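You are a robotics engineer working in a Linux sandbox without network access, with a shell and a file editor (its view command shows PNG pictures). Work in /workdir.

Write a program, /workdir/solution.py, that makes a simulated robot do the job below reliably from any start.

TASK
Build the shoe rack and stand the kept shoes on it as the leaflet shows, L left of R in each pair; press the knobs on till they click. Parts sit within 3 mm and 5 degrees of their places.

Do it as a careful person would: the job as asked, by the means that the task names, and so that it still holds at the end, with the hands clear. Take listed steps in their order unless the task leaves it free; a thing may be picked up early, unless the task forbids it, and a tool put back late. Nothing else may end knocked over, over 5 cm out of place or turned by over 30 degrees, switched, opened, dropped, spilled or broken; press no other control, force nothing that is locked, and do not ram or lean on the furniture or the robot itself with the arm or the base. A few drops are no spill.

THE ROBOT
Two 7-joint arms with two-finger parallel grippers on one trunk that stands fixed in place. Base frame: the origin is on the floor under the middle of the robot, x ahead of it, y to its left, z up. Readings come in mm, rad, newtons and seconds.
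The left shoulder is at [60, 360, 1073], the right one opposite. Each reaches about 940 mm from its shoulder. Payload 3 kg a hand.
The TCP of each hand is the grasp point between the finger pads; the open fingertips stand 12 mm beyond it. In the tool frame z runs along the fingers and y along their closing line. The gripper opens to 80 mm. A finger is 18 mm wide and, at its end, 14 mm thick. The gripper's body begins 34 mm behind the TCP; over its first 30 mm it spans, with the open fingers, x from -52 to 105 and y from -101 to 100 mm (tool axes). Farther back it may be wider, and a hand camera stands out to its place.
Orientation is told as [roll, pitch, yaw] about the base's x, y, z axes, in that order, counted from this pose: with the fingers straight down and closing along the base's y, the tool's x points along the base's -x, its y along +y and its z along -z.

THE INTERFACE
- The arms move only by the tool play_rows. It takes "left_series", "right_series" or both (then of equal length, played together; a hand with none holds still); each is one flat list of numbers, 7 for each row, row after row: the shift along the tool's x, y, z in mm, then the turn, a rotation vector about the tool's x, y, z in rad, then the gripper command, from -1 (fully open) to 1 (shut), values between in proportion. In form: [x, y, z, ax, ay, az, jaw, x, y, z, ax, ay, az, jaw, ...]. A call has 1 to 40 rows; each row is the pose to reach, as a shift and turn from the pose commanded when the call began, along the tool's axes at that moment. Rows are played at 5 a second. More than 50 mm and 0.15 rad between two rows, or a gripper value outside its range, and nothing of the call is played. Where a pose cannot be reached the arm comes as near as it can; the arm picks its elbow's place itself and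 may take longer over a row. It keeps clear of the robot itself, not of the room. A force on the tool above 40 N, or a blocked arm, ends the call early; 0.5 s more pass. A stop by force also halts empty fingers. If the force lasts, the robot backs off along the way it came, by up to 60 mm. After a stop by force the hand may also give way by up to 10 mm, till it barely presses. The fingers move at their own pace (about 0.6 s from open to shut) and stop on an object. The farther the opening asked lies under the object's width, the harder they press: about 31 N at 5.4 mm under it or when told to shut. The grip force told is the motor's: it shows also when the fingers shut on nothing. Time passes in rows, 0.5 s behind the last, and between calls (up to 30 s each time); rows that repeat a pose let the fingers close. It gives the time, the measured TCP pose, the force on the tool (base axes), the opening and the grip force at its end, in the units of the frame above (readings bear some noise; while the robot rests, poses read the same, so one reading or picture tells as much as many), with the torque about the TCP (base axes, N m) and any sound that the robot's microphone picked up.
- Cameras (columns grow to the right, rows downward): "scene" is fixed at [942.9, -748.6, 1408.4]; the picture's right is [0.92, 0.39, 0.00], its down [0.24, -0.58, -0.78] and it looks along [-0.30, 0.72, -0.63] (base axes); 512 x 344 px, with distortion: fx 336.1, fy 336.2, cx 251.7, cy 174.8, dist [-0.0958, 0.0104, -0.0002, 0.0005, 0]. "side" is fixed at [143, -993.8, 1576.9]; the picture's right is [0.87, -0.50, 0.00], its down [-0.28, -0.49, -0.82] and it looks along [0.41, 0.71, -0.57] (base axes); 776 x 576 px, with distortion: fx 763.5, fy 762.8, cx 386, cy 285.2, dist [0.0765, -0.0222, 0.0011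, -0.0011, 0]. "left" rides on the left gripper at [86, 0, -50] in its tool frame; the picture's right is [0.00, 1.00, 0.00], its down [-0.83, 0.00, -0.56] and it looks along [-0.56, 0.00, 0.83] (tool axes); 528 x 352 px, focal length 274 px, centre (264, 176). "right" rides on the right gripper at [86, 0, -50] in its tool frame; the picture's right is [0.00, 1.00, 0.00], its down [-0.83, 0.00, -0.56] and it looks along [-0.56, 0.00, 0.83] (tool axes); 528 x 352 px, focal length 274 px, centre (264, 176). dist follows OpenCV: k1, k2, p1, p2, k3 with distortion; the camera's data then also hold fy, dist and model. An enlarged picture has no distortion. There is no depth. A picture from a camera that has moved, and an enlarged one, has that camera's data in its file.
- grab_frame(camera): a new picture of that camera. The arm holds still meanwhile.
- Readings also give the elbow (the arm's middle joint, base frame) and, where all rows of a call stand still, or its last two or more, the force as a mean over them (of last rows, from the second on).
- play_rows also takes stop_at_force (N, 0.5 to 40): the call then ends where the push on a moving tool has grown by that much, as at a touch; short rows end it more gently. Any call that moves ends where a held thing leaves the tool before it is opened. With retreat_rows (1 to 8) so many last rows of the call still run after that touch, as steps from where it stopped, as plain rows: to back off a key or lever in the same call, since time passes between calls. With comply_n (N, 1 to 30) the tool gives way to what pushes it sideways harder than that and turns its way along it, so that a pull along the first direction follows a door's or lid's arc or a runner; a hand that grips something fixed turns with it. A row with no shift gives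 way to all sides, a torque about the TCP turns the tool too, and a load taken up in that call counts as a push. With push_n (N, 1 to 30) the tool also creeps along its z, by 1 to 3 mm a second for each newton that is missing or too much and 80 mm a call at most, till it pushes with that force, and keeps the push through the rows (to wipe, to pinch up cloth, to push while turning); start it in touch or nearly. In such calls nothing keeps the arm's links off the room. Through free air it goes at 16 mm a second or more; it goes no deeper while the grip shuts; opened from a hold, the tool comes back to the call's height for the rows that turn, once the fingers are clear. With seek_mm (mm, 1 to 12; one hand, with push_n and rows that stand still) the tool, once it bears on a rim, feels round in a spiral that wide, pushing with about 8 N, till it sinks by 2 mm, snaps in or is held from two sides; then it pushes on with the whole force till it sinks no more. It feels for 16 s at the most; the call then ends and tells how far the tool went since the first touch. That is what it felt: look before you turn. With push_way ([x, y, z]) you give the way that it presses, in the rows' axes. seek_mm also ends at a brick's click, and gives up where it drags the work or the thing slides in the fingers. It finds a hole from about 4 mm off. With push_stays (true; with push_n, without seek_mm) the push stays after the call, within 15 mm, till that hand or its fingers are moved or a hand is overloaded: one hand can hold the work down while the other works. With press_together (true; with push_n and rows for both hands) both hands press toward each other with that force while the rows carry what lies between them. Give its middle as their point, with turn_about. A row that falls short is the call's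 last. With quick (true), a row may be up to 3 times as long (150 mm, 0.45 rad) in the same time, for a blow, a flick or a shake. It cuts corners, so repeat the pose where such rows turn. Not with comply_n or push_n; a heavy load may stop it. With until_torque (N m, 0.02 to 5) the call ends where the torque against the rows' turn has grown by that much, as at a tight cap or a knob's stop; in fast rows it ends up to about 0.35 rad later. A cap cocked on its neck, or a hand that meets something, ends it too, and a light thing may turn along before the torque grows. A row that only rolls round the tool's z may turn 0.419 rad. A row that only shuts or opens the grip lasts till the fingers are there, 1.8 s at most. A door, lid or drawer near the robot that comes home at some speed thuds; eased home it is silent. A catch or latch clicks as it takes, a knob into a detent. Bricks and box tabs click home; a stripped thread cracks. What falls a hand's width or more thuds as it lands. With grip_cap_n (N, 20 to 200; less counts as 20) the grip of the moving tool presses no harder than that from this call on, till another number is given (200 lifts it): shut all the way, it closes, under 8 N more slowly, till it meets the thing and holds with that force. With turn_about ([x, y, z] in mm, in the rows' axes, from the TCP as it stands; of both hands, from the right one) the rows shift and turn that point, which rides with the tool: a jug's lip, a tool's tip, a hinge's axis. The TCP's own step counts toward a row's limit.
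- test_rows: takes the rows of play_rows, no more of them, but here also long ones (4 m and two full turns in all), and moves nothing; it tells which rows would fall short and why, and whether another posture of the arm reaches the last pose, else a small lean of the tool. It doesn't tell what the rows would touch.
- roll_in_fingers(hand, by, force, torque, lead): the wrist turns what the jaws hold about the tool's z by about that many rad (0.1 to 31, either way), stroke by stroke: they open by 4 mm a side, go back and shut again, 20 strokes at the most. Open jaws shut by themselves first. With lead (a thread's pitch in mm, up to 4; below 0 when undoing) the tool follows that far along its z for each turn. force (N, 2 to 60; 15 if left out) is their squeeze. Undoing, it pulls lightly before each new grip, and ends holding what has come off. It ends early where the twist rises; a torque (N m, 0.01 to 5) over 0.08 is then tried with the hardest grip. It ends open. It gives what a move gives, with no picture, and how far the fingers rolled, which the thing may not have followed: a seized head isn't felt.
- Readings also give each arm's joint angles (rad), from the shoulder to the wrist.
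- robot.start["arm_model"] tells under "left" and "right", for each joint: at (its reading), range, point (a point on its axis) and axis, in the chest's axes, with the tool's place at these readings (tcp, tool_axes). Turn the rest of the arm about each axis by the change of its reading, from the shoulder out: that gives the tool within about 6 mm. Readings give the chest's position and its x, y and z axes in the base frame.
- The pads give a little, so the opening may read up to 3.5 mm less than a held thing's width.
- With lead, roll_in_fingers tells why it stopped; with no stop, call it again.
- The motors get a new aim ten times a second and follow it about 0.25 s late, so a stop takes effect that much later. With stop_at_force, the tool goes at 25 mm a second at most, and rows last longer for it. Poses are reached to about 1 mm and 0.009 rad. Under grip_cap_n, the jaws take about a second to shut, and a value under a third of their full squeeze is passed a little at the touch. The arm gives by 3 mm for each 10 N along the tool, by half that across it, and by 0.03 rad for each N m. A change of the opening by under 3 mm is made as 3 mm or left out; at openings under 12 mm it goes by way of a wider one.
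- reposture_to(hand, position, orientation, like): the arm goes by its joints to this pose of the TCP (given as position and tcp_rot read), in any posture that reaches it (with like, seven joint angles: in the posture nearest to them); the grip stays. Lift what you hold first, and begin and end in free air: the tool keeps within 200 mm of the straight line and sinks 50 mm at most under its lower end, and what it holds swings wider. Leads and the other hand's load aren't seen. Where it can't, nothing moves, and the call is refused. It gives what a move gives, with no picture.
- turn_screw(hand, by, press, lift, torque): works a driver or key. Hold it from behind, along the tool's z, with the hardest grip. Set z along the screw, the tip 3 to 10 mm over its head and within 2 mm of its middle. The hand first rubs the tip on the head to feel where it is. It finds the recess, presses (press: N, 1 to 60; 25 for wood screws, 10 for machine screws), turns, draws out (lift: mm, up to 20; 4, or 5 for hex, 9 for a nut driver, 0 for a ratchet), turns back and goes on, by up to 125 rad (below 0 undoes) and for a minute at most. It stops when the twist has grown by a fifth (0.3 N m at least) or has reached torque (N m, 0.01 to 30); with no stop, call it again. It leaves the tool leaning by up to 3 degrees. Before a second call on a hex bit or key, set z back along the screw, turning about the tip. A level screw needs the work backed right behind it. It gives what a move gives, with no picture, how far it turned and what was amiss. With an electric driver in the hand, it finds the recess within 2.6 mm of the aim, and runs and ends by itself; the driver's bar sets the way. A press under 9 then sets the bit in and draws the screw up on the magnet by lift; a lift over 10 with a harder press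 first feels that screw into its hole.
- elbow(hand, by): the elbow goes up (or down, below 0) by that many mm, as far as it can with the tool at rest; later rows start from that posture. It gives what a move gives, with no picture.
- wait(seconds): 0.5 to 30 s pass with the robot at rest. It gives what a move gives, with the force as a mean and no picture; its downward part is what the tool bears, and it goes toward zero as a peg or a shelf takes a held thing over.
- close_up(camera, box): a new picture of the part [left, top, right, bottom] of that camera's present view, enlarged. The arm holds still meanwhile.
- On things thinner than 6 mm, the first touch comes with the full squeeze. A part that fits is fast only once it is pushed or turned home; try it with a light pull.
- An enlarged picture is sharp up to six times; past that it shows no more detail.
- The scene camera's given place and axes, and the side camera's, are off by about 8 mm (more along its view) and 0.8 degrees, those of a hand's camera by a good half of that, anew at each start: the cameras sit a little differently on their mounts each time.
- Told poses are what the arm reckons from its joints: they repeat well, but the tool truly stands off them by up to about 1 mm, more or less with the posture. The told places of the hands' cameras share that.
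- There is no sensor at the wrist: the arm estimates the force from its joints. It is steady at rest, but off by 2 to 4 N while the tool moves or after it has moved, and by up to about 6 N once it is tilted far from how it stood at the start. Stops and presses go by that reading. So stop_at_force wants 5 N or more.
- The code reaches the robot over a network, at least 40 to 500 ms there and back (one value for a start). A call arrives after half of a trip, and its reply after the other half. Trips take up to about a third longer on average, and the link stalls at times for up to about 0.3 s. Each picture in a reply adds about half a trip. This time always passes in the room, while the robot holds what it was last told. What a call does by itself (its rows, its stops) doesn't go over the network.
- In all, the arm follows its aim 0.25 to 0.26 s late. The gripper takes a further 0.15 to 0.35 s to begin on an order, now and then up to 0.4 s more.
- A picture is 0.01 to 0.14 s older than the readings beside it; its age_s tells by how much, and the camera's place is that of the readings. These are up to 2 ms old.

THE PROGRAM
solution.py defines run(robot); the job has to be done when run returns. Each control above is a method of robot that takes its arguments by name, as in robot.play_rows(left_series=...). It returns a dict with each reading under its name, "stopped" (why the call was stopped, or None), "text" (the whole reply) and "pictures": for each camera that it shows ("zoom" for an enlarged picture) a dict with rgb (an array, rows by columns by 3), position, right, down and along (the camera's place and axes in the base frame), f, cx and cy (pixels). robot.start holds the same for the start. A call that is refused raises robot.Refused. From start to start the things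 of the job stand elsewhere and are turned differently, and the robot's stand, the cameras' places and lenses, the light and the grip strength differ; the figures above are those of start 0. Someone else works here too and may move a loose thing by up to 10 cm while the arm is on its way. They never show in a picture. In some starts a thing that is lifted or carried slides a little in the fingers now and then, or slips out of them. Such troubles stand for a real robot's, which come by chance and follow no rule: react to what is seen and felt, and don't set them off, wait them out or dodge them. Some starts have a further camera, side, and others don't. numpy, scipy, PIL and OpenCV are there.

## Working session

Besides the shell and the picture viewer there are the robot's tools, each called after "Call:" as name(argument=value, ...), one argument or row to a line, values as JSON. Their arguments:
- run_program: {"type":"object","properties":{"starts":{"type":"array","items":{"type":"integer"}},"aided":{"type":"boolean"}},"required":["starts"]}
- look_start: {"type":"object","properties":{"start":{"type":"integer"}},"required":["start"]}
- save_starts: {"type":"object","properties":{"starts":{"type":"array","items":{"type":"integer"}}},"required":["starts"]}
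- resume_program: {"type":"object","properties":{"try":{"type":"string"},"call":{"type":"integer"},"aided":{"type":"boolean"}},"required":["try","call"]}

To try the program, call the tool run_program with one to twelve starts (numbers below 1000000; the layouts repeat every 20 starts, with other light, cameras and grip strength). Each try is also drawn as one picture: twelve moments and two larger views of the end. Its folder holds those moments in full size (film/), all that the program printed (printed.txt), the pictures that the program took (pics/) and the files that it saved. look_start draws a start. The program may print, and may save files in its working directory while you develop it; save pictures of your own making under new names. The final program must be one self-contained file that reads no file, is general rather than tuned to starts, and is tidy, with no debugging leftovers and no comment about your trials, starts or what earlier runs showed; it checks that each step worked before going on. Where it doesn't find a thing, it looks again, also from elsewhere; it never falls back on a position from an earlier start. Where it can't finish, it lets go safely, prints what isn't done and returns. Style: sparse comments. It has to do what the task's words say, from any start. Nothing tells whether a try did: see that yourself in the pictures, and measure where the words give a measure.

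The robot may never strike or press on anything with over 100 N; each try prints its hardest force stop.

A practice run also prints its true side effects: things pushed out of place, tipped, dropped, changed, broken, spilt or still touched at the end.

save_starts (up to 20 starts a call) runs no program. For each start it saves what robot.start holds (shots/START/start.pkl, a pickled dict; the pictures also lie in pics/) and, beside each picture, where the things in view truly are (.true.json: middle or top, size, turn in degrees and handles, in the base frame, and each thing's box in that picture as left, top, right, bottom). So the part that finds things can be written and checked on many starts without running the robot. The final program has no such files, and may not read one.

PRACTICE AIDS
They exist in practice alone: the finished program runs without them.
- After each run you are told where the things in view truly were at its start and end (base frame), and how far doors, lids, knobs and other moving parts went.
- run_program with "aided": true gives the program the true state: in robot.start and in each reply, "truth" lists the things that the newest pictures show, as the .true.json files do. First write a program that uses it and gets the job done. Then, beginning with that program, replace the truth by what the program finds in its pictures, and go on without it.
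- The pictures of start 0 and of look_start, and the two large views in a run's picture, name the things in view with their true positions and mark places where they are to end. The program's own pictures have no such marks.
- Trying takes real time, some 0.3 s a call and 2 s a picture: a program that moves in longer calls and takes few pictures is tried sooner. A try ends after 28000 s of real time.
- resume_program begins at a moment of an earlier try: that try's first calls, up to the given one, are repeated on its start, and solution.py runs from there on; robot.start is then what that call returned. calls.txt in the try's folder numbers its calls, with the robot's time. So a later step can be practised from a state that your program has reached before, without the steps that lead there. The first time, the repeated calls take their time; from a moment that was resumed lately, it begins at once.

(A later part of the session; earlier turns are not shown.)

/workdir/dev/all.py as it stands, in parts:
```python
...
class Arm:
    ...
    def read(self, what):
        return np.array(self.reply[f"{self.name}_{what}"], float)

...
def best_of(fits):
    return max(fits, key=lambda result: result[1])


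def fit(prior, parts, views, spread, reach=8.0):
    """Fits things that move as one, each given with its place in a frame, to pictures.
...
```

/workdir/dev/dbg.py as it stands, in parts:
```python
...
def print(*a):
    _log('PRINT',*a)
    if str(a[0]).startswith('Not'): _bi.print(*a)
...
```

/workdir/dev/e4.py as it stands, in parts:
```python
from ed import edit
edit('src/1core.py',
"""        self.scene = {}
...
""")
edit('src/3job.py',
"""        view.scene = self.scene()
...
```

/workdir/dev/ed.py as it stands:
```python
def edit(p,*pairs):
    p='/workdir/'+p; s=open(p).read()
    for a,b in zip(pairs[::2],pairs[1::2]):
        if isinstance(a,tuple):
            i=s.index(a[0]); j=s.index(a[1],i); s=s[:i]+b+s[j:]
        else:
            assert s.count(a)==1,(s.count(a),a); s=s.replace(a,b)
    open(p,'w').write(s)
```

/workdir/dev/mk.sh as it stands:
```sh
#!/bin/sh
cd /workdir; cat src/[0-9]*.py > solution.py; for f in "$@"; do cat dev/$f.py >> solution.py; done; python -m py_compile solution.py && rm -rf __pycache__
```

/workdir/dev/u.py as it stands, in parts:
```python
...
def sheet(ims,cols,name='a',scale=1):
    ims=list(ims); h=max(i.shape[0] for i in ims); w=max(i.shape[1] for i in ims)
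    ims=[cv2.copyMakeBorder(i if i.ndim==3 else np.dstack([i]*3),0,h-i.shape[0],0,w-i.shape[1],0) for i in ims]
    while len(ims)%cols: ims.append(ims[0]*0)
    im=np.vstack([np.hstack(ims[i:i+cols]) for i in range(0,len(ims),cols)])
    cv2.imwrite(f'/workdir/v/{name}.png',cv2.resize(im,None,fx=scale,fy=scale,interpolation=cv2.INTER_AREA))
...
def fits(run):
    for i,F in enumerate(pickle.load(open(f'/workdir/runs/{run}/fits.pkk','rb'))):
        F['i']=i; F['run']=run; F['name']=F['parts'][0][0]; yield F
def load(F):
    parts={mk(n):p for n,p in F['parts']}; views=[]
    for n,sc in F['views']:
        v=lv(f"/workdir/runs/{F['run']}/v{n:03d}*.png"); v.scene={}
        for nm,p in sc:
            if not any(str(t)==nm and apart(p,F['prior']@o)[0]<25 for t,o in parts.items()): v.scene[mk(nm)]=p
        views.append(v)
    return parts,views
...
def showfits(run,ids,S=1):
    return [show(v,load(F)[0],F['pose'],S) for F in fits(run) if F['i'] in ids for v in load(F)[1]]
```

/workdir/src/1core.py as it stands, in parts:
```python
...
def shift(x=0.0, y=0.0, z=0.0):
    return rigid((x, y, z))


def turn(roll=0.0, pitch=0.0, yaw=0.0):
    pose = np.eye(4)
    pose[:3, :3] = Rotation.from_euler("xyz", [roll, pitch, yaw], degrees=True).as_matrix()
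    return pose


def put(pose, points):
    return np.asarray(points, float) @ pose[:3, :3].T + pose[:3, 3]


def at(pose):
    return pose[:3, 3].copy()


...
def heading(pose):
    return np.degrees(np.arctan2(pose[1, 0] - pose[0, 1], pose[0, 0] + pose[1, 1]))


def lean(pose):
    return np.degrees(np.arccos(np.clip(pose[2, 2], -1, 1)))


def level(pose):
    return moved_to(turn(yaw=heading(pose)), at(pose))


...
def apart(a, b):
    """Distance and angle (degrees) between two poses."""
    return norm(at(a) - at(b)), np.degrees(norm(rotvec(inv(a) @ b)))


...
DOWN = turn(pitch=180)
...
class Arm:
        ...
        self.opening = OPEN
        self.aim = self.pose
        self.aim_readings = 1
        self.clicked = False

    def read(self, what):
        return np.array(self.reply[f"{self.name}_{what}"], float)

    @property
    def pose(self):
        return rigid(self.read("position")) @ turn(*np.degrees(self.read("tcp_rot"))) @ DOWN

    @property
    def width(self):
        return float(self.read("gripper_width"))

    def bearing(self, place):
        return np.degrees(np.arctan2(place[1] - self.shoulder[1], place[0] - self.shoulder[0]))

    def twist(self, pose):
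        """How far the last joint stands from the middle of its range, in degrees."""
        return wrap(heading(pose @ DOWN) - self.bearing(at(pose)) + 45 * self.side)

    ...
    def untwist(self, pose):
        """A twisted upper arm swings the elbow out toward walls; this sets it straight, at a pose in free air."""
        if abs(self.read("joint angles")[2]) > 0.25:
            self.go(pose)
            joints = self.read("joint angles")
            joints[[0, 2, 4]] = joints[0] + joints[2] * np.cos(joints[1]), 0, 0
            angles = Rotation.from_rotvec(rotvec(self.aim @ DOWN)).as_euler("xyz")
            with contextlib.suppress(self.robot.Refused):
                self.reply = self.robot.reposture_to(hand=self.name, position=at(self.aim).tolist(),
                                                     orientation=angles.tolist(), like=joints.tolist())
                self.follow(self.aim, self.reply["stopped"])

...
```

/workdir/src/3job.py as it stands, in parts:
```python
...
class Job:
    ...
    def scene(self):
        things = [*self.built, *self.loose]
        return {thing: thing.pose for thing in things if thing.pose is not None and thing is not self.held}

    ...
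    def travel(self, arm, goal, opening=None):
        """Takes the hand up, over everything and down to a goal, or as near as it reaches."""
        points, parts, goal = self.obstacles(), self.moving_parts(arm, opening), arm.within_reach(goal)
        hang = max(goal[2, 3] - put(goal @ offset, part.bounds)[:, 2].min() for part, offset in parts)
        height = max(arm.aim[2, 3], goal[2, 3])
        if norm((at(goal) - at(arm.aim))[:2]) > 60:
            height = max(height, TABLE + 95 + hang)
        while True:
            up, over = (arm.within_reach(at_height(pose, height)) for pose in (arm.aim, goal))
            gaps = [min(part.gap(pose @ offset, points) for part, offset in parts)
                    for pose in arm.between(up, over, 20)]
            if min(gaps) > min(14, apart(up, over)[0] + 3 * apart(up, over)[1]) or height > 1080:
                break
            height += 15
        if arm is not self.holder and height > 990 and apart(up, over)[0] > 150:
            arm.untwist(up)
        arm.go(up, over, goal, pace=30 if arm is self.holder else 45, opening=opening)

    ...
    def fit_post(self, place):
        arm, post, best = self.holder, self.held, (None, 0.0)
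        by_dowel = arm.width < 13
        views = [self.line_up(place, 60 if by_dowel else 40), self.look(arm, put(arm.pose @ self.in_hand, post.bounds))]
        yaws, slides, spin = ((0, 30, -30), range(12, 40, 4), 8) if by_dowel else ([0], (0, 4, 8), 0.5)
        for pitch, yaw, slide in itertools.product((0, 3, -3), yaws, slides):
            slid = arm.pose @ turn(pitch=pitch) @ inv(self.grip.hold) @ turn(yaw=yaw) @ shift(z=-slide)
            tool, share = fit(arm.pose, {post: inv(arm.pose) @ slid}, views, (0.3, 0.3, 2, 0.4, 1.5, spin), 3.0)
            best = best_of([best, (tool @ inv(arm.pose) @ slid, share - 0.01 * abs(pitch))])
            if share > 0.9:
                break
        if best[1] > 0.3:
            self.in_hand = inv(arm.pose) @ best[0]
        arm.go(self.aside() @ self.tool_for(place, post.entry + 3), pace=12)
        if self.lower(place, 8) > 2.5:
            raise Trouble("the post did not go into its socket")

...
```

```bash
cd /workdir; dev/pr 039 | sed -e 's/[0-9]* DROP [^;]*; [0-9]* held thing left tool;/D/g' | cut -c1-420; dev/lg 039_start40 140 243 | grep -v "s0\.[0-5]" | cut -c1-150 | head -40
```

```text
40: D D D D 194 post did not go into its socket;++++++ 243 Not done: post, post, post, shelf, knob, knob, knob, kn;
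42: D D D D 171 rack's corner is not where it was; D D 253 shelf is not where it was; D D D D D D 512 OUT;+ 546 right arm fell short;++++ 580 Not done: strap shoe L, strap shoe R, trainer L, traine;
51: D D D D D D D D D D D D D D D
55: D D D D D D D D D D D D D D D
57: D D 106 OUT; D D D D D D D D D D D 541 strap shoe R is not where it was; D D
58: D D 107 OUT; D D D D D D D D D D D D D
 141 fit178 attempt-sight boot L [51, 52] s0.65 [-0.1 1.8 -0.3] [0. -0. 3.3] err [0.6 2.5] z -1.1 yaw 2.9 tilt 0.0/0
 141 fit179 attempt-sight boot R [51, 52] s0.88 [-0. -0.2 -0.1] [0. 0. -0.] err [0.6 0.6] z -0.8 yaw -0.4 tilt 0.0/0
 141 fit180 attempt-sight boot R [52] s0.90 [-0. -0.2 -0.] [0. 0. -0.2] err [0.6 0.4] z -0.9 yaw -0.6 tilt 0.0/0
 144 take-feel right [600.7, -224.5, 823.4] [0. 0. 86.] F [0.6, -0.4, 0.8] w 63.8 0.0 t320 el [274 -358 1319]
 145 take-jaws right [600.0, -224.5, 823.9] [0. 0. 86.] F [-2.6, -1.7, 2.9] w 47.5 36.6 t322 el [273 -358 1319]
 148 lower-feel right [755.6, -21.6, 841.4] [-0. 0. 88.] F [1.3, 0.2, 0.5] w 47.1 36.0 TOUCH t333 el [357 -257 1163]
 152 fit181 rack [53] s0.99 [0. 0.3 -0.3] [0. 0. -0.] err [-0.3 0.6] z -0.6 yaw 0.4 tilt 0.0/0
 152 fit182 attempt-inspect boot L [53] s0.74 [-2.5 0.4 -0.1] [0. -0. 0.3] err [0.1 0.6] z -0.6 yaw 0.7 tilt 0.1/0
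 153 fit183 attempt-inspect boot R [54] s0.76 [-0. -0.2 -0.] [-0. -0. -0.5] err [-0.3 1.] z -0.6 yaw -0.1 tilt 0.0/0
 155 fit184 attempt-sight post [55] s1.00 [1.3 1. -0.3] [0.1 0. 1.3] err [-0.6 -0.1] z -0.7 yaw -0.2 tilt 0.1/0
 155 fit185 attempt-sight post [55] s1.00 [0. 0.2 -0.2] [0.1 0. 0.1] err [-0.6 0.] z -0.8 yaw -0.1 tilt 0.2/0
 157 fit186 attempt-sight post [55, 56] s1.00 [0.1 0.2 -0.3] [0.1 0. 0.5] err [-0.5 0.1] z -1.0 yaw 0.4 tilt 0.1/0
 157 fit187 attempt-sight post [56] s1.00 [0.1 -0. -0.] [0. -0. -0.4] err [-0.4 0.] z -1.0 yaw -0.0 tilt 0.2/0
 160 take-feel right [617.5, 214.5, 867.7] [-0. -20. 94.] F [1.8, 0.0, -0.4] w 33.4 0.1 t359 el [326 -202 1175]
 161 take-jaws right [617.5, 214.4, 867.5] [-0. -20. 94.] F [1.7, 0.0, -0.5] w 17.5 38.7 t360 el [326 -202 1175]
 164 PRINT DROP post [-176.6 199.2 26.1] 8.0 None
 164 PRINT Trouble: the held thing left the tool
 165 recover-jaws right [617.6, 213.9, 906.1] [-0. -20. 94.] F [0.2, 0.3, -0.3] w 8.0 39.1 t367 el [320 -206 1195]
 168 fit188 line_up-rack [57] s0.88 [-0.6 0.5 -0.] [0. 0. -0.] err [-0.9 1.1] z -0.3 yaw 0.4 tilt 0.0/0
 169 fit192 attempt-fit_post post [57, 58] s0.61 [0. 0.5 -0.6] [0.4 0.3 0.7] err [0.2 0.9] z 13.4 yaw -0.2 tilt 0.7/0
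 169 fit193 attempt-fit_post post [57, 58] s0.64 [-0. 0.6 -2.7] [0.2 -0. 0.] err [-0.1 1.] z 11.3 yaw 0.5 tilt 0.5/0
 169 fit194 attempt-fit_post post [57, 58] s0.77 [0.1 0.1 4.2] [0.3 1.3 0.7] err [0.3 0.7] z 0.9 yaw -0.2 tilt 1.5/0
 169 fit195 attempt-fit_post post [57, 58] s0.86 [0.2 -0.1 3.2] [0.3 0.3 1.] err [1.2 0.5] z -2.3 yaw -0.5 tilt 0.6/0
 169 fit213 attempt-fit_post post [57, 58] s0.80 [0. 0.8 4.1] [0.3 0.6 -0.1] err [-2.3 1.1] z 9.2 yaw 0.6 tilt 3.9/0
 169 fit214 attempt-fit_post post [57, 58] s0.77 [0. 0.2 5.1] [0.3 -0.6 0.7] err [-0.5 0.8] z 4.1 yaw -0.2 tilt 2.6/0
 169 fit215 attempt-fit_post post [57, 58] s0.77 [-0. 0.2 3.3] [0.3 -1.6 0.7] err [-0.1 0.7] z 1.8 yaw -0.2 tilt 1.6/0
 169 fit216 attempt-fit_post post [57, 58] s0.72 [-0.2 0.3 2.6] [0.4 0.3 0.7] err [-2.9 0.8] z -1.4 yaw -0.2 tilt 3.5/0
 169 fit234 attempt-fit_post post [57, 58] s0.60 [0.1 0.5 -0.9] [0.5 3. 0.8] err [0.4 0.8] z 13.7 yaw -0.4 tilt 0.5/0
 169 fit235 attempt-fit_post post [57, 58] s0.64 [0.1 0.5 -2.5] [0.3 2.8 0.5] err [0.2 0.9] z 11.2 yaw 0.0 tilt 0.5/0
 169 fit236 attempt-fit_post post [57, 58] s0.61 [0.1 0.2 0.2] [0.5 3.1 1.2] err [0.6 0.7] z 4.7 yaw -0.7 tilt 0.4/0
 169 fit237 attempt-fit_post post [57, 58] s0.85 [0.3 -0.1 3.1] [0.3 3.3 1.1] err [1.1 0.5] z -2.2 yaw -0.5 tilt 0.5/0
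 169 fit251 attempt-fit_post post [57, 58] s0.65 [-0.1 0.8 5.2] [-1.7 0.2 -9.4] err [6.7 -0.4] z -3.9 yaw -19.9 tilt 3.1/0
 171 lower-feel right [850.9, -139.3, 917.8] [0. -20. -1.] F [0.1, -0.1, -0.2] w 7.6 38.5 t388 el [346 -278 1209]
 175 fit252 rack [59] s0.98 [0.8 -0.7 -0.7] [0.1 0. 0.1] err [-0.1 0.5] z -0.9 yaw 0.4 tilt 0.1/0
 175 fit253 attempt-inspect boot L [59] s0.75 [-2.7 0.5 -0.] [0. -0. 0.3] err [0.1 0.5] z -0.9 yaw 0.7 tilt 0.1/0
 175 fit254 attempt-inspect boot R [59] s0.71 [0. -0.3 0.1] [-0. -0.1 -0.5] err [0.1 0.6] z -0.9 yaw -0.1 tilt 0.0/0
 178 fit255 attempt-sight post [60] s0.99 [-0.3 0.4 -0.2] [-0.1 -0.1 0.4] err [-1.8 0.3] z -0.5 yaw -0.0 tilt 0.1/0
 178 fit256 attempt-sight post [60] s0.99 [0.2 -0. -0.1] [-0. -0.1 -0.1] err [-1.7 0.3] z -0.6 yaw -0.1 tilt 0.2/0
 180 fit257 attempt-sight post [60, 61] s0.99 [0.4 -0.1 -0.1] [-0.1 -0.1 -0.] err [-1.3 0.2] z -0.6 yaw -0.0 tilt 0.1/0
 180 fit258 attempt-sight post [61] s1.00 [0.3 -0.2 -0.] [-0. -0. 0.1] err [-1.1 0.1] z -0.6 yaw 0.1 tilt 0.2/0
```

```bash
cd /workdir && dev/lg 039_start40 183 243 "feel|jaws|rack" | cut -c1-130 | head -20; python - <<'E'
exec(open('/workdir/dev/u.py').read())
best={}
for F in fits('039_start40'):
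    if F['name']=='post' and F['i']>258:
        k=F['views'][0][0]
        if k not in best or best[k]['share']<F['share']: best[k]=F
L=open('/workdir/runs/039_start40/log.txt').read().split('\n')
for F in best.values(): print([' '.join(l.split()) for l in L if f"fit{F['i']} " in l][0][:150])
B=list(best.values()); sheet(showfits('039_start40',[B[0]['i'],B[3]['i']]),4,scale=0.75)
E
dev/lg 039_start42 505 556 "feel|jaws|go|PRINT" | cut -c1-130
```

```text
 183 take-feel left [690.4, 216.5, 867.4] [-0. -20. 3.] F [0.7, 0.8, 1.4] w 33.4 0.0 t414 el [276 314 1314]
 184 take-jaws left [690.0, 216.8, 867.6] [-0. -20. 3.] F [0.7, 1.1, 1.3] w 17.1 39.3 t416 el [275 314 1313]
 188 recover-jaws left [689.6, 216.7, 905.2] [-0. -20. 3.] F [-0.2, 0.1, 0.0] w 8.7 39.3 t422 el [256 320 1331]
 191 fit259 line_up-rack [62] s1.00 [-1. -0.2 0.] [0. -0. 0.] err [-1.1 0.2] z -0.2 yaw 0.4 tilt 0.0/0
 194 lower-feel left [861.9, 154.2, 929.2] [-0. -19. 2.] F [-0.6, 0.7, 1.0] w 8.7 39.0 TOUCH t439 el [352 287 1200]
 195 recover-jaws left [861.5, 154.9, 929.3] [-1. -19. 2.] F [-0.6, 0.0, 0.8] w 8.7 39.4 t441 el [351 288 1202]
 198 fit323 line_up-rack [64] s1.00 [-0. -0.5 0.] [0. -0. -0.] err [-1.1 -0.2] z -0.2 yaw 0.4 tilt 0.0/0
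 201 lower-feel left [862.4, 153.7, 930.6] [-1. -20. 3.] F [-1.0, 0.5, 2.5] w 8.7 38.9 TOUCH t457 el [350 287 1202]
 202 recover-jaws left [861.6, 153.1, 930.8] [-1. -19. 3.] F [-0.4, 0.3, 2.0] w 8.7 39.1 t458 el [351 287 1201]
 205 fit387 line_up-rack [66] s1.00 [0. -0.2 0.] [0. -0. 0.] err [-1.1 -0.4] z -0.2 yaw 0.4 tilt 0.0/0
 208 lower-feel left [861.5, 155.4, 929.0] [-1. -20. 3.] F [-1.3, -0.9, 1.6] w 8.7 39.3 TOUCH t472 el [350 286 1205]
 209 recover-jaws left [861.5, 155.3, 929.0] [-1. -20. 3.] F [-1.4, -1.0, 1.0] w 8.7 39.1 t474 el [350 286 1205]
 212 fit451 line_up-rack [68] s1.00 [-0.2 0.2 0.] [0. -0. 0.] err [-1.3 -0.2] z -0.2 yaw 0.4 tilt 0.0/0
 215 lower-feel left [861.2, 153.3, 930.5] [-1. -20. 3.] F [-1.9, 0.9, 2.7] w 8.7 38.8 TOUCH t486 el [349 286 1205]
 216 recover-jaws left [861.2, 153.3, 930.5] [-1. -20. 3.] F [-2.0, 0.9, 2.6] w 8.7 39.2 t488 el [349 286 1205]
 219 fit515 line_up-rack [70] s0.99 [0.1 -0.1 0.] [0. -0. 0.] err [-1.2 -0.3] z -0.2 yaw 0.4 tilt 0.0/0
 222 lower-feel left [862.4, 155.6, 929.3] [-1. -21. 3.] F [-1.2, 1.8, 0.1] w 8.7 39.3 TOUCH t500 el [349 286 1205]
 223 recover-jaws left [862.4, 155.6, 929.3] [-1. -21. 3.] F [-1.2, 1.8, 0.1] w 8.7 39.1 t502 el [349 286 1205]
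 226 fit579 line_up-rack [72] s0.97 [0.1 -0.1 0.] [0. -0. 0.] err [-1.1 -0.3] z -0.2 yaw 0.4 tilt 0.0/0
 229 lower-feel left [860.2, 153.1, 930.7] [-1. -21. 3.] F [-1.0, 0.8, 1.9] w 8.7 38.9 TOUCH t517 el [347 285 1208]
192 fit308 attempt-fit_post post [62, 63] s0.88 [ 0.3 -0.4 -3.4] [0.7 2. 4.1] err [-2.2 0.3] z 1.0 yaw 9.2 tilt 0.9/0
199 fit372 attempt-fit_post post [64, 65] s0.88 [ 0.3 -0.7 -3.2] [0.8 2.3 4.6] err [-2.8 -0. ] z 1.3 yaw 8.5 tilt 0.5/1
206 fit436 attempt-fit_post post [66, 67] s0.85 [ 0.3 -0.7 -2.8] [0.7 2.9 4.2] err [-2.3 -0.2] z 1.3 yaw 8.4 tilt 0.8/2
213 fit500 attempt-fit_post post [68, 69] s0.84 [ 0.2 -0.6 -2.9] [0.9 3.2 4.5] err [-2.5 0.1] z 1.3 yaw 8.2 tilt 0.6/1
220 fit564 attempt-fit_post post [70, 71] s0.85 [ 0.2 -0.6 -3.4] [0.9 3.5 4.6] err [-2.1 -0.5] z 0.9 yaw 8.1 tilt 0.4/1
227 fit628 attempt-fit_post post [72, 73] s0.87 [ 0.3 -0.7 -3.2] [0.9 4.3 4.2] err [-2.3 0.2] z 1.0 yaw 7.4 tilt 1.0/2
234 fit692 attempt-fit_post post [74, 75] s0.86 [ 0.3 -0.6 -3.6] [0.8 4.6 4. ] err [-2.9 -0.3] z 0.8 yaw 8.2 tilt 0.2/1
 510 take-feel right [608.7, -312.9, 783.5] [0. -20. 0.] F [0.7, -0.2, 0.9] w 53.0 0.1 t1088 el [288 -309 1300]
 511 take-jaws right [608.6, -312.9, 783.5] [0. -20. 0.] F [0.5, 0.1, 1.0] w 38.0 23.9 t1090 el [288 -309 1300]
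 512 take-go right [608.5, -312.8, 812.0] [0. -20. 0.] F [0.9, -0.6, -0.1] w 0.0 19.1 stopped in row 4 (right hand): the held thin
 512 PRINT Trouble: stopped in row 4 (right hand): the held thing left the tool; the commanded pose is now the measured one
 526 take-feel right [604.0, -313.6, 783.7] [0. -20. 1.] F [0.5, 0.0, 0.8] w 52.4 0.1 t1129 el [270 -235 1288]
 527 take-jaws right [604.0, -313.5, 783.7] [0. -20. 1.] F [0.4, -0.1, 1.1] w 38.0 24.2 t1131 el [270 -235 1288]
 528 take-go right [603.8, -313.6, 813.6] [0. -20. 1.] F [0.1, 0.6, 0.2] w 0.0 19.0 stopped in row 6 (right hand): the held thing 
 528 PRINT Trouble: stopped in row 6 (right hand): the held thing left the tool; the commanded pose is now the measured one
 542 take-feel right [562.4, -311.9, 780.4] [0. -0. 90.] F [1.5, -0.9, 0.5] w 26.4 0.1 t1173 el [271 -478 1291]
 543 take-jaws right [562.4, -312.0, 780.4] [0. 0. 90.] F [1.2, -1.1, 0.5] w 10.0 24.3 t1175 el [271 -478 1291]
 546 PRINT Trouble: the right arm fell short
 547 recover-jaws right [658.2, 17.1, 1000.6] [0. -0. 90.] F [0.7, -1.2, 0.1] w 10.0 23.9 t1185 el [373 -365 1167]
 549 PRINT Trouble: the right arm fell short
 550 recover-jaws right [659.2, 17.7, 1000.4] [0. -0. 90.] F [0.4, -1.6, 0.0] w 10.0 24.2 t1188 el [372 -364 1167]
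 552 PRINT Trouble: the right arm fell short
 553 recover-jaws right [659.6, 16.8, 1000.3] [-0. -0. 90.] F [0.6, -0.8, -0.8] w 10.0 23.8 t1191 el [373 -366 1167]
 555 set_down-feel right [562.3, -310.3, 780.9] [0. -0. 90.] F [1.0, -0.3, 1.8] w 10.0 23.6 TOUCH t1200 el [234 -634 1104]
```

View /workdir/v/a.png

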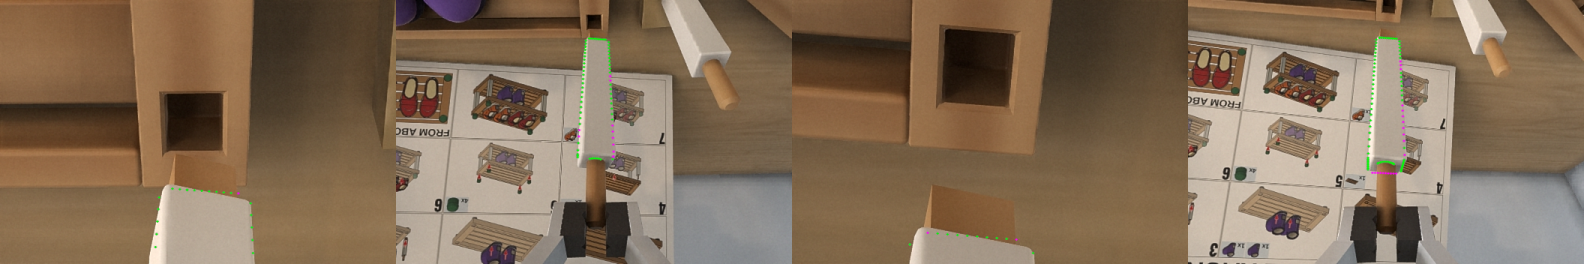

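```bash
cd /workdir && awk '$1>=529 && $1<=580' runs/039_start42/joints.txt | grep right | awk 'NR<=12 || NR>22' | sed 's/  */ /g' | cut -c1-150 | head -24; dev/lg 039_start42 556 580 "take-jaws|PRINT" | cut -c1-110; python - <<'E'
import pickle
d=pickle.load(open('/workdir/shots/0/start.pkl','rb')); print(d['arm_model']['right']['range'])
E
```

```text
529 play_ right [ 603 -313 863] [ 0 -19 1] [ 216 -246 1336] [ 51 23 -38 135 58 10 -40] right joints allow a turn about the tool's z of: [2.967, -4.538
530 play_ right [ 608 -314 1099] [ 0 11 0] [ 177 -273 1365] [ 69 18 -72 103 16 83 -7] right joints allow a turn about the tool's z of: [2.618, -3.665]
532 play_ right [ 651 -341 990] [ 0 0 94] [ 208 -278 1352] [ 52 20 -54 114 19 55 -106] right joints allow a turn about the tool's z of: [4.363, -1.92]
534 play_ right [ 621 -316 989] [0 0 4] [ 180 -231 1348] [ 73 25 -74 119 29 56 -20] right joints allow a turn about the tool's z of: [2.793, -3.491]
536 play_ right [ 562 -385 888] [ 0 -4 91] [ 187 -468 1354] [ 114 -20 -119 135 -22 36 -79] right joints allow a turn about the tool's z of: [3.665, -2
538 play_ right [ 561 -313 816] [-1 -2 91] [ 246 -463 1320] [ 135 -29 -135 134 -38 28 -60] right joints allow a turn about the tool's z of: [3.491, -2
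540 play_ right [ 561 -314 816] [-1 -2 90] [ 246 -463 1320] [ 135 -29 -135 134 -38 28 -60] right joints allow a turn about the tool's z of: [3.491, -2
541 play_ right [ 561 -311 806] [ 0 0 90] [ 255 -464 1311] [ 137 -31 -136 133 -44 30 -54] right joints allow a turn about the tool's z of: [3.316, -2.
542 play_ right [ 562 -311 780] [ 0 0 90] [ 271 -478 1291] [ 137 -36 -137 131 -51 30 -49] right joints allow a turn about the tool's z of: [3.142, -2.
543 play_ right [ 562 -312 780] [ 0 0 90] [ 271 -478 1291] [ 137 -36 -137 131 -51 30 -49] right joints allow a turn about the tool's z of: [3.142, -2.
544 play_ right [ 561 -311 810] [ 0 0 90] [ 253 -475 1309] [ 133 -32 -132 132 -46 33 -52] right joints allow a turn about the tool's z of: [3.316, -2.
545 play_ right [ 658 16 1000] [ 0 0 90] [ 370 -365 1174] [163 -70 -93 78 -70 90 -28] right hand out of reach, approached as far as the arm can: row 2
556 play_ right [ 562 -311 780] [ 0 0 90] [ 234 -634 1104] [ 108 -80 -104 127 -91 72 -35] right joints allow a turn about the tool's z of: [2.618, -2.
557 play_ right [ 562 -311 835] [ 0 0 90] [ 224 -636 1127] [105 -77 -98 129 -85 76 -36] right joints allow a turn about the tool's z of: [2.618, -2.96
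558 play_ right [ 666 -308 888] [ 0 10 -179] [ 261 -610 1127] [ 114 -79 -94 115 -89 74 -129] right joints allow a turn about the tool's z of: [4.363, 
560 play_ right [ 592 -307 818] [ 0 10 -167] [ 222 -643 1099] [ 105 -82 -100 129 -98 69 -136] right joints allow a turn about the tool's z of: [4.363,
562 play_ right [ 591 -307 817] [ 0 10 -167] [ 222 -643 1099] [ 105 -82 -100 129 -98 69 -136] right joints allow a turn about the tool's z of: [4.363,
563 play_ right [ 592 -306 808] [ 0 10 -167] [ 224 -642 1095] [ 105 -82 -101 128 -99 68 -136] right joints allow a turn about the tool's z of: [4.363,
564 play_ right [ 593 -307 782] [ 0 9 -167] [ 232 -634 1102] [ 108 -80 -106 127 -99 63 -135] right joints allow a turn about the tool's z of: [4.363, 
565 play_ right [ 593 -306 782] [ 0 9 -167] [ 234 -635 1102] [ 108 -80 -106 127 -99 64 -135] right joints allow a turn about the tool's z of: [4.363, 
566 play_ right [ 592 -306 811] [ 0 9 -167] [ 228 -636 1118] [ 107 -78 -103 128 -96 65 -136] right joints allow a turn about the tool's z of: [4.363, 
567 play_ right [ 692 21 1000] [ 0 9 -176] [ 375 -367 1154] [ 163 -75 -89 79 -84 88 -119] right hand out of reach, approached as far as the arm can: r
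568 play_ right [ 692 21 1000] [ 0 9 -176] [ 375 -367 1154] [ 163 -75 -89 79 -84 88 -119] right hand out of reach, approached as far as the arm can: r
569 play_ right [ 692 21 1000] [ 0 9 -176] [ 375 -367 1154] [ 163 -75 -89 79 -84 88 -119] right joints allow a turn about the tool's z of: [4.014, -1.
 565 take-jaws right [593.0, -306.5, 782.2] [0. 10. -167.] F [1.6, -0.1, 1.5] w 38.0 24.1 t1222 el [234 -635 1
 568 PRINT Trouble: the right arm fell short
 571 PRINT Trouble: the right arm fell short
 580 PRINT Not done: strap shoe L, strap shoe R, trainer L, trainer R
[[-2.86234, 2.86234], [-1.72788, 1.72788], [-2.86234, 2.86234], [0.10472, 3.03687], [-2.86234, 2.86234], [-0.57596, 3.12414], [-3.64774, 2.07694]]
```

```bash
cd /workdir && cat > dev/t46.py <<'E'
import re,glob,sys,numpy as np
for r in sorted(sum([glob.glob(f'/workdir/runs/{n}_start*/joints.txt') for n in sys.argv[1:]],[])):
    o=r.split('/')[3][-7:]
    for arm in ('left','right'):
        J=[]
        for l in open(r):
            b=re.findall(r'\[([-\d ]+)\]',l)
            if l.split()[2]==arm and len(b)>=4: J.append([int(l.split()[0]),*map(int,b[3].split())])
        J=np.array(J); k=abs(J[:,3]).argmax()
        o+=f' {arm[0]} j1 {abs(J[:,1]).max():3d} j3 {abs(J[:,3]).max():3d}@{J[k,0]} n>57:{(abs(J[:,3])>57).sum():2d} |'
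    print(o)
E
python dev/t46.py 035 039
```

```text
tart112 l j1  48 j3  41@166 n>57: 0 | r j1  48 j3  39@77 n>57: 0 |
tart113 l j1  49 j3  26@215 n>57: 0 | r j1  39 j3  31@354 n>57: 0 |
tart114 l j1  73 j3  56@167 n>57: 0 | r j1  58 j3  33@417 n>57: 0 |
tart115 l j1  63 j3  26@345 n>57: 0 | r j1  38 j3  31@124 n>57: 0 |
tart116 l j1  39 j3  28@115 n>57: 0 | r j1  67 j3  42@415 n>57: 0 |
tart117 l j1  63 j3  26@97 n>57: 0 | r j1  62 j3  58@353 n>57: 1 |
tart118 l j1  49 j3  35@288 n>57: 0 | r j1  66 j3  35@351 n>57: 0 |
tart119 l j1  39 j3  28@138 n>57: 0 | r j1  55 j3  31@106 n>57: 0 |
tart121 l j1  51 j3  30@222 n>57: 0 | r j1  47 j3  30@97 n>57: 0 |
tart122 l j1  36 j3  25@132 n>57: 0 | r j1  36 j3  32@265 n>57: 0 |
tart127 l j1  43 j3  28@311 n>57: 0 | r j1  47 j3  33@115 n>57: 0 |
tart131 l j1  52 j3  28@200 n>57: 0 | r j1  53 j3  35@371 n>57: 0 |
start40 l j1  27 j3  22@83 n>57: 0 | r j1  32 j3  36@154 n>57: 0 |
start42 l j1  37 j3  29@475 n>57: 0 | r j1 163 j3 137@542 n>57:40 |
start51 l j1  58 j3  26@235 n>57: 0 | r j1  51 j3  52@541 n>57: 0 |
start55 l j1  60 j3  25@478 n>57: 0 | r j1  40 j3  33@587 n>57: 0 |
start57 l j1  66 j3  34@268 n>57: 0 | r j1 154 j3 124@126 n>57:18 |
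start58 l j1  46 j3  41@463 n>57: 0 | r j1  66 j3  57@536 n>57: 0 |
```

```bash
cd /workdir && python - <<'E'
exec(open('dev/ed.py').read())
edit('src/3job.py',"""        for pitch, yaw, slide in itertools.product((0, 3, -3), yaws, slides):
            slid = arm.pose @ turn(pitch=pitch) @ inv(self.grip.hold) @ turn(yaw=yaw) @ shift(z=-slide)
            tool, share = fit(arm.pose, {post: inv(arm.pose) @ slid}, views, (0.3, 0.3, 2, 0.4, 1.5, spin), 3.0)
            best = best_of([best, (tool @ inv(arm.pose) @ slid, share - 0.01 * abs(pitch))])
""","""        upright = level(self.grip.hold @ DOWN)
        for pitch, yaw, slide in itertools.product((0, 3, -3), yaws, slides):
            grasp = arm.pose @ turn(pitch=pitch) @ inv(self.grip.hold) @ upright
            slid = inv(upright) @ turn(yaw=yaw) @ shift(z=-slide)
            grasp, share = fit(grasp, {post: slid}, views, (0.3, 0.3, 2, 0.4, 1.5, spin), 3.0)
            best = best_of([best, (grasp @ slid, share - 0.01 * abs(pitch))])
""",
"""        height = max(arm.aim[2, 3], goal[2, 3])
""","""        wrung = arm is not self.holder and arm.wring > 1.1
        height = max(arm.aim[2, 3], goal[2, 3], 1050 * wrung)
""",
"""        if arm is not self.holder and height > 990 and apart(up, over)[0] > 150:
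""","""        if wrung or (arm is not self.holder and height > 990 and apart(up, over)[0] > 150):
""","tries=8","tries=12")
edit('src/1core.py',"""        if abs(self.read("joint angles")[2]) > 0.25:
""","""        if self.wring > 0.25:
""","""    def bearing(self, place):
""",'''    @property
    def wring(self):
        """How far the upper arm is twisted, in rad."""
        return abs(self.read("joint angles")[2])

    def bearing(self, place):
''')
E
cat > dev/t47.py <<'E'
exec(open('/workdir/dev/u.py').read())
for r in sorted(glob.glob('/workdir/runs/039_start*')):
    r=os.path.basename(r); first={}
    for F in fits(r):
        if F['name']=='post' and len(F['views'])==2 and lean(F['prior'])>90: first.setdefault(F['views'][0][0],[]).append(F)
    for k,FF in first.items():
        F=FF[0]; parts,views=load(F); post=list(parts)[0]
        for v in views: v.scene={t:p for t,p in v.scene.items() if not (t.kind=='post' and p[2,3]>790)}
        by=views[0].width<13; tool=F['prior']; hold=inv(parts[post]@shift(z=12*by)); best=(None,0)
        yaws, slides, spin = ((0, 30, -30), range(12, 40, 4), 8) if by else ([0], (0, 4, 8), 0.5)
        upright=level(hold@DOWN)
        for pitch, yaw, slide in itertools.product((0, 3, -3), yaws, slides):
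            grasp = tool @ turn(pitch=pitch) @ inv(hold) @ upright
            slid = inv(upright) @ turn(yaw=yaw) @ shift(z=-slide)
            grasp, share = fit(grasp, {post: slid}, views, (0.3, 0.3, 2, 0.4, 1.5, spin), 3.0)
            best = best_of([best, (grasp @ slid, share - 0.01 * abs(pitch))])
            if share > 0.9: break
        O=max(FF,key=lambda F:F['share']); o=''
        for P,s in ((O['pose']@O['parts'][0][1],O['share']),best):
            t=min([t for t in views[1].truth if 'post' in t['name']],key=lambda t:norm(np.subtract(t['centre'][:2],at(P)[:2])))
            o+=f"  s{s:.2f} {(put(P,(0,0,60.7))-t['centre']).round(1)} yaw {(heading(P)-t['yaw']+45)%90-45:.0f}"
        print(r[-2:],k,int(by),f'p{lean(hold@DOWN):.0f}',o)
E
OMP_NUM_THREADS=1 python dev/t47.py | sed 's/\[ */[/g; s/  */ /g'
```

```text
40 57 1 p20 s0.86 [1.2 0.5 -2.3] yaw -0 s0.95 [0.6 0.6 -1.9] yaw -0
40 62 1 p20 s0.88 [-2.2 0.3 1. ] yaw 9 s0.89 [-1.3 0.2 0.3] yaw 1
40 64 1 p20 s0.88 [-2.8 -0. 1.3] yaw 9 s0.89 [-2. -0. 0.5] yaw 1
40 66 1 p20 s0.85 [-2.3 -0.2 1.3] yaw 8 s0.89 [-1.5 -0.2 0.6] yaw 0
40 68 1 p20 s0.84 [-2.5 0.1 1.2] yaw 8 s0.90 [-1.7 0.2 0.6] yaw 1
40 70 1 p20 s0.85 [-2.1 -0.5 0.8] yaw 8 s0.90 [-1.2 -0.5 0.1] yaw 1
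40 72 1 p20 s0.87 [-2.3 0.2 0.9] yaw 7 s0.90 [-1.4 0.2 0.2] yaw 0
40 74 1 p20 s0.86 [-2.9 -0.3 0.8] yaw 8 s0.87 [-1.9 -0.4 -0. ] yaw 1
42 50 1 p14 s0.80 [0.2 -0.1 0.3] yaw 2 s0.83 [0.6 -0.4 -0.1] yaw 0
42 57 1 p7 s0.92 [0.6 -0.1 -0.4] yaw 0 s0.92 [0.4 -0.1 -0.2] yaw 0
42 64 0 p14 s0.91 [0.2 -0.3 -0.5] yaw 0 s0.91 [0.2 -0.3 -0.4] yaw 0
42 70 1 p0 s1.00 [0. -0.3 -0.1] yaw -1 s1.00 [0. -0.3 -0.1] yaw -1
51 47 1 p0 s0.90 [0.2 0.3 1.3] yaw 0 s0.90 [0.2 0.3 1.3] yaw 0
51 52 1 p0 s0.92 [0.3 -0.7 -0.6] yaw -0 s0.92 [0.3 -0.7 -0.6] yaw -0
51 57 1 p0 s1.00 [1.2 -0.5 -0.7] yaw 0 s1.00 [1.2 -0.5 -0.7] yaw 0
51 62 1 p0 s1.00 [1.1 -1.1 -1.6] yaw -0 s1.00 [1.1 -1.1 -1.6] yaw -0
55 50 1 p20 s1.00 [-0.8 0.5 -0.7] yaw 0 s1.00 [-0.9 -0.1 -0.2] yaw 0
55 55 1 p0 s0.97 [1. 0. -1.] yaw 0 s0.97 [1. 0. -1.] yaw 0
55 60 1 p0 s0.92 [0.5 0.9 -0.1] yaw -0 s0.92 [0.5 0.9 -0.1] yaw -0
55 65 1 p0 s1.00 [0.9 0.8 -0.5] yaw 0 s1.00 [0.9 0.8 -0.5] yaw 0
57 55 1 p0 s1.00 [0.8 -0.2 -0.4] yaw 0 s1.00 [0.8 -0.2 -0.4] yaw 0
57 60 1 p0 s0.90 [0.1 0.1 0.3] yaw -0 s0.90 [0.1 0.1 0.3] yaw -0
57 65 1 p0 s0.99 [0.3 -0.3 -0.5] yaw 0 s0.99 [0.3 -0.3 -0.5] yaw 0
57 70 1 p0 s1.00 [1. 0.1 -0.8] yaw -0 s1.00 [1. 0.1 -0.8] yaw -0
58 52 1 p0 s1.00 [-0.4 0.6 -0.6] yaw 0 s1.00 [-0.4 0.6 -0.6] yaw 0
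58 57 1 p0 s1.00 [-0.5 -0.3 -1. ] yaw 0 s1.00 [-0.5 -0.3 -1. ] yaw 0
58 62 1 p0 s0.99 [-0.9 -0.2 -0.9] yaw -0 s0.99 [-0.9 -0.2 -0.9] yaw -0
58 67 1 p0 s1.00 [-0.2 0.4 -0.8] yaw -0 s1.00 [-0.2 0.4 -0.8] yaw -0
```

```bash
cd /workdir && dev/mk.sh dbg drop x25 && (timeout 500 python dev/fake.py 3 2>&1 | grep -v "hand hits" | tail -3 | cut -c1-200)
```

```text
layout 3 errors 1 1 1 1 1 1 0 0 1 0 0 0 0 1 1 323 calls 97 pics 49 s
```

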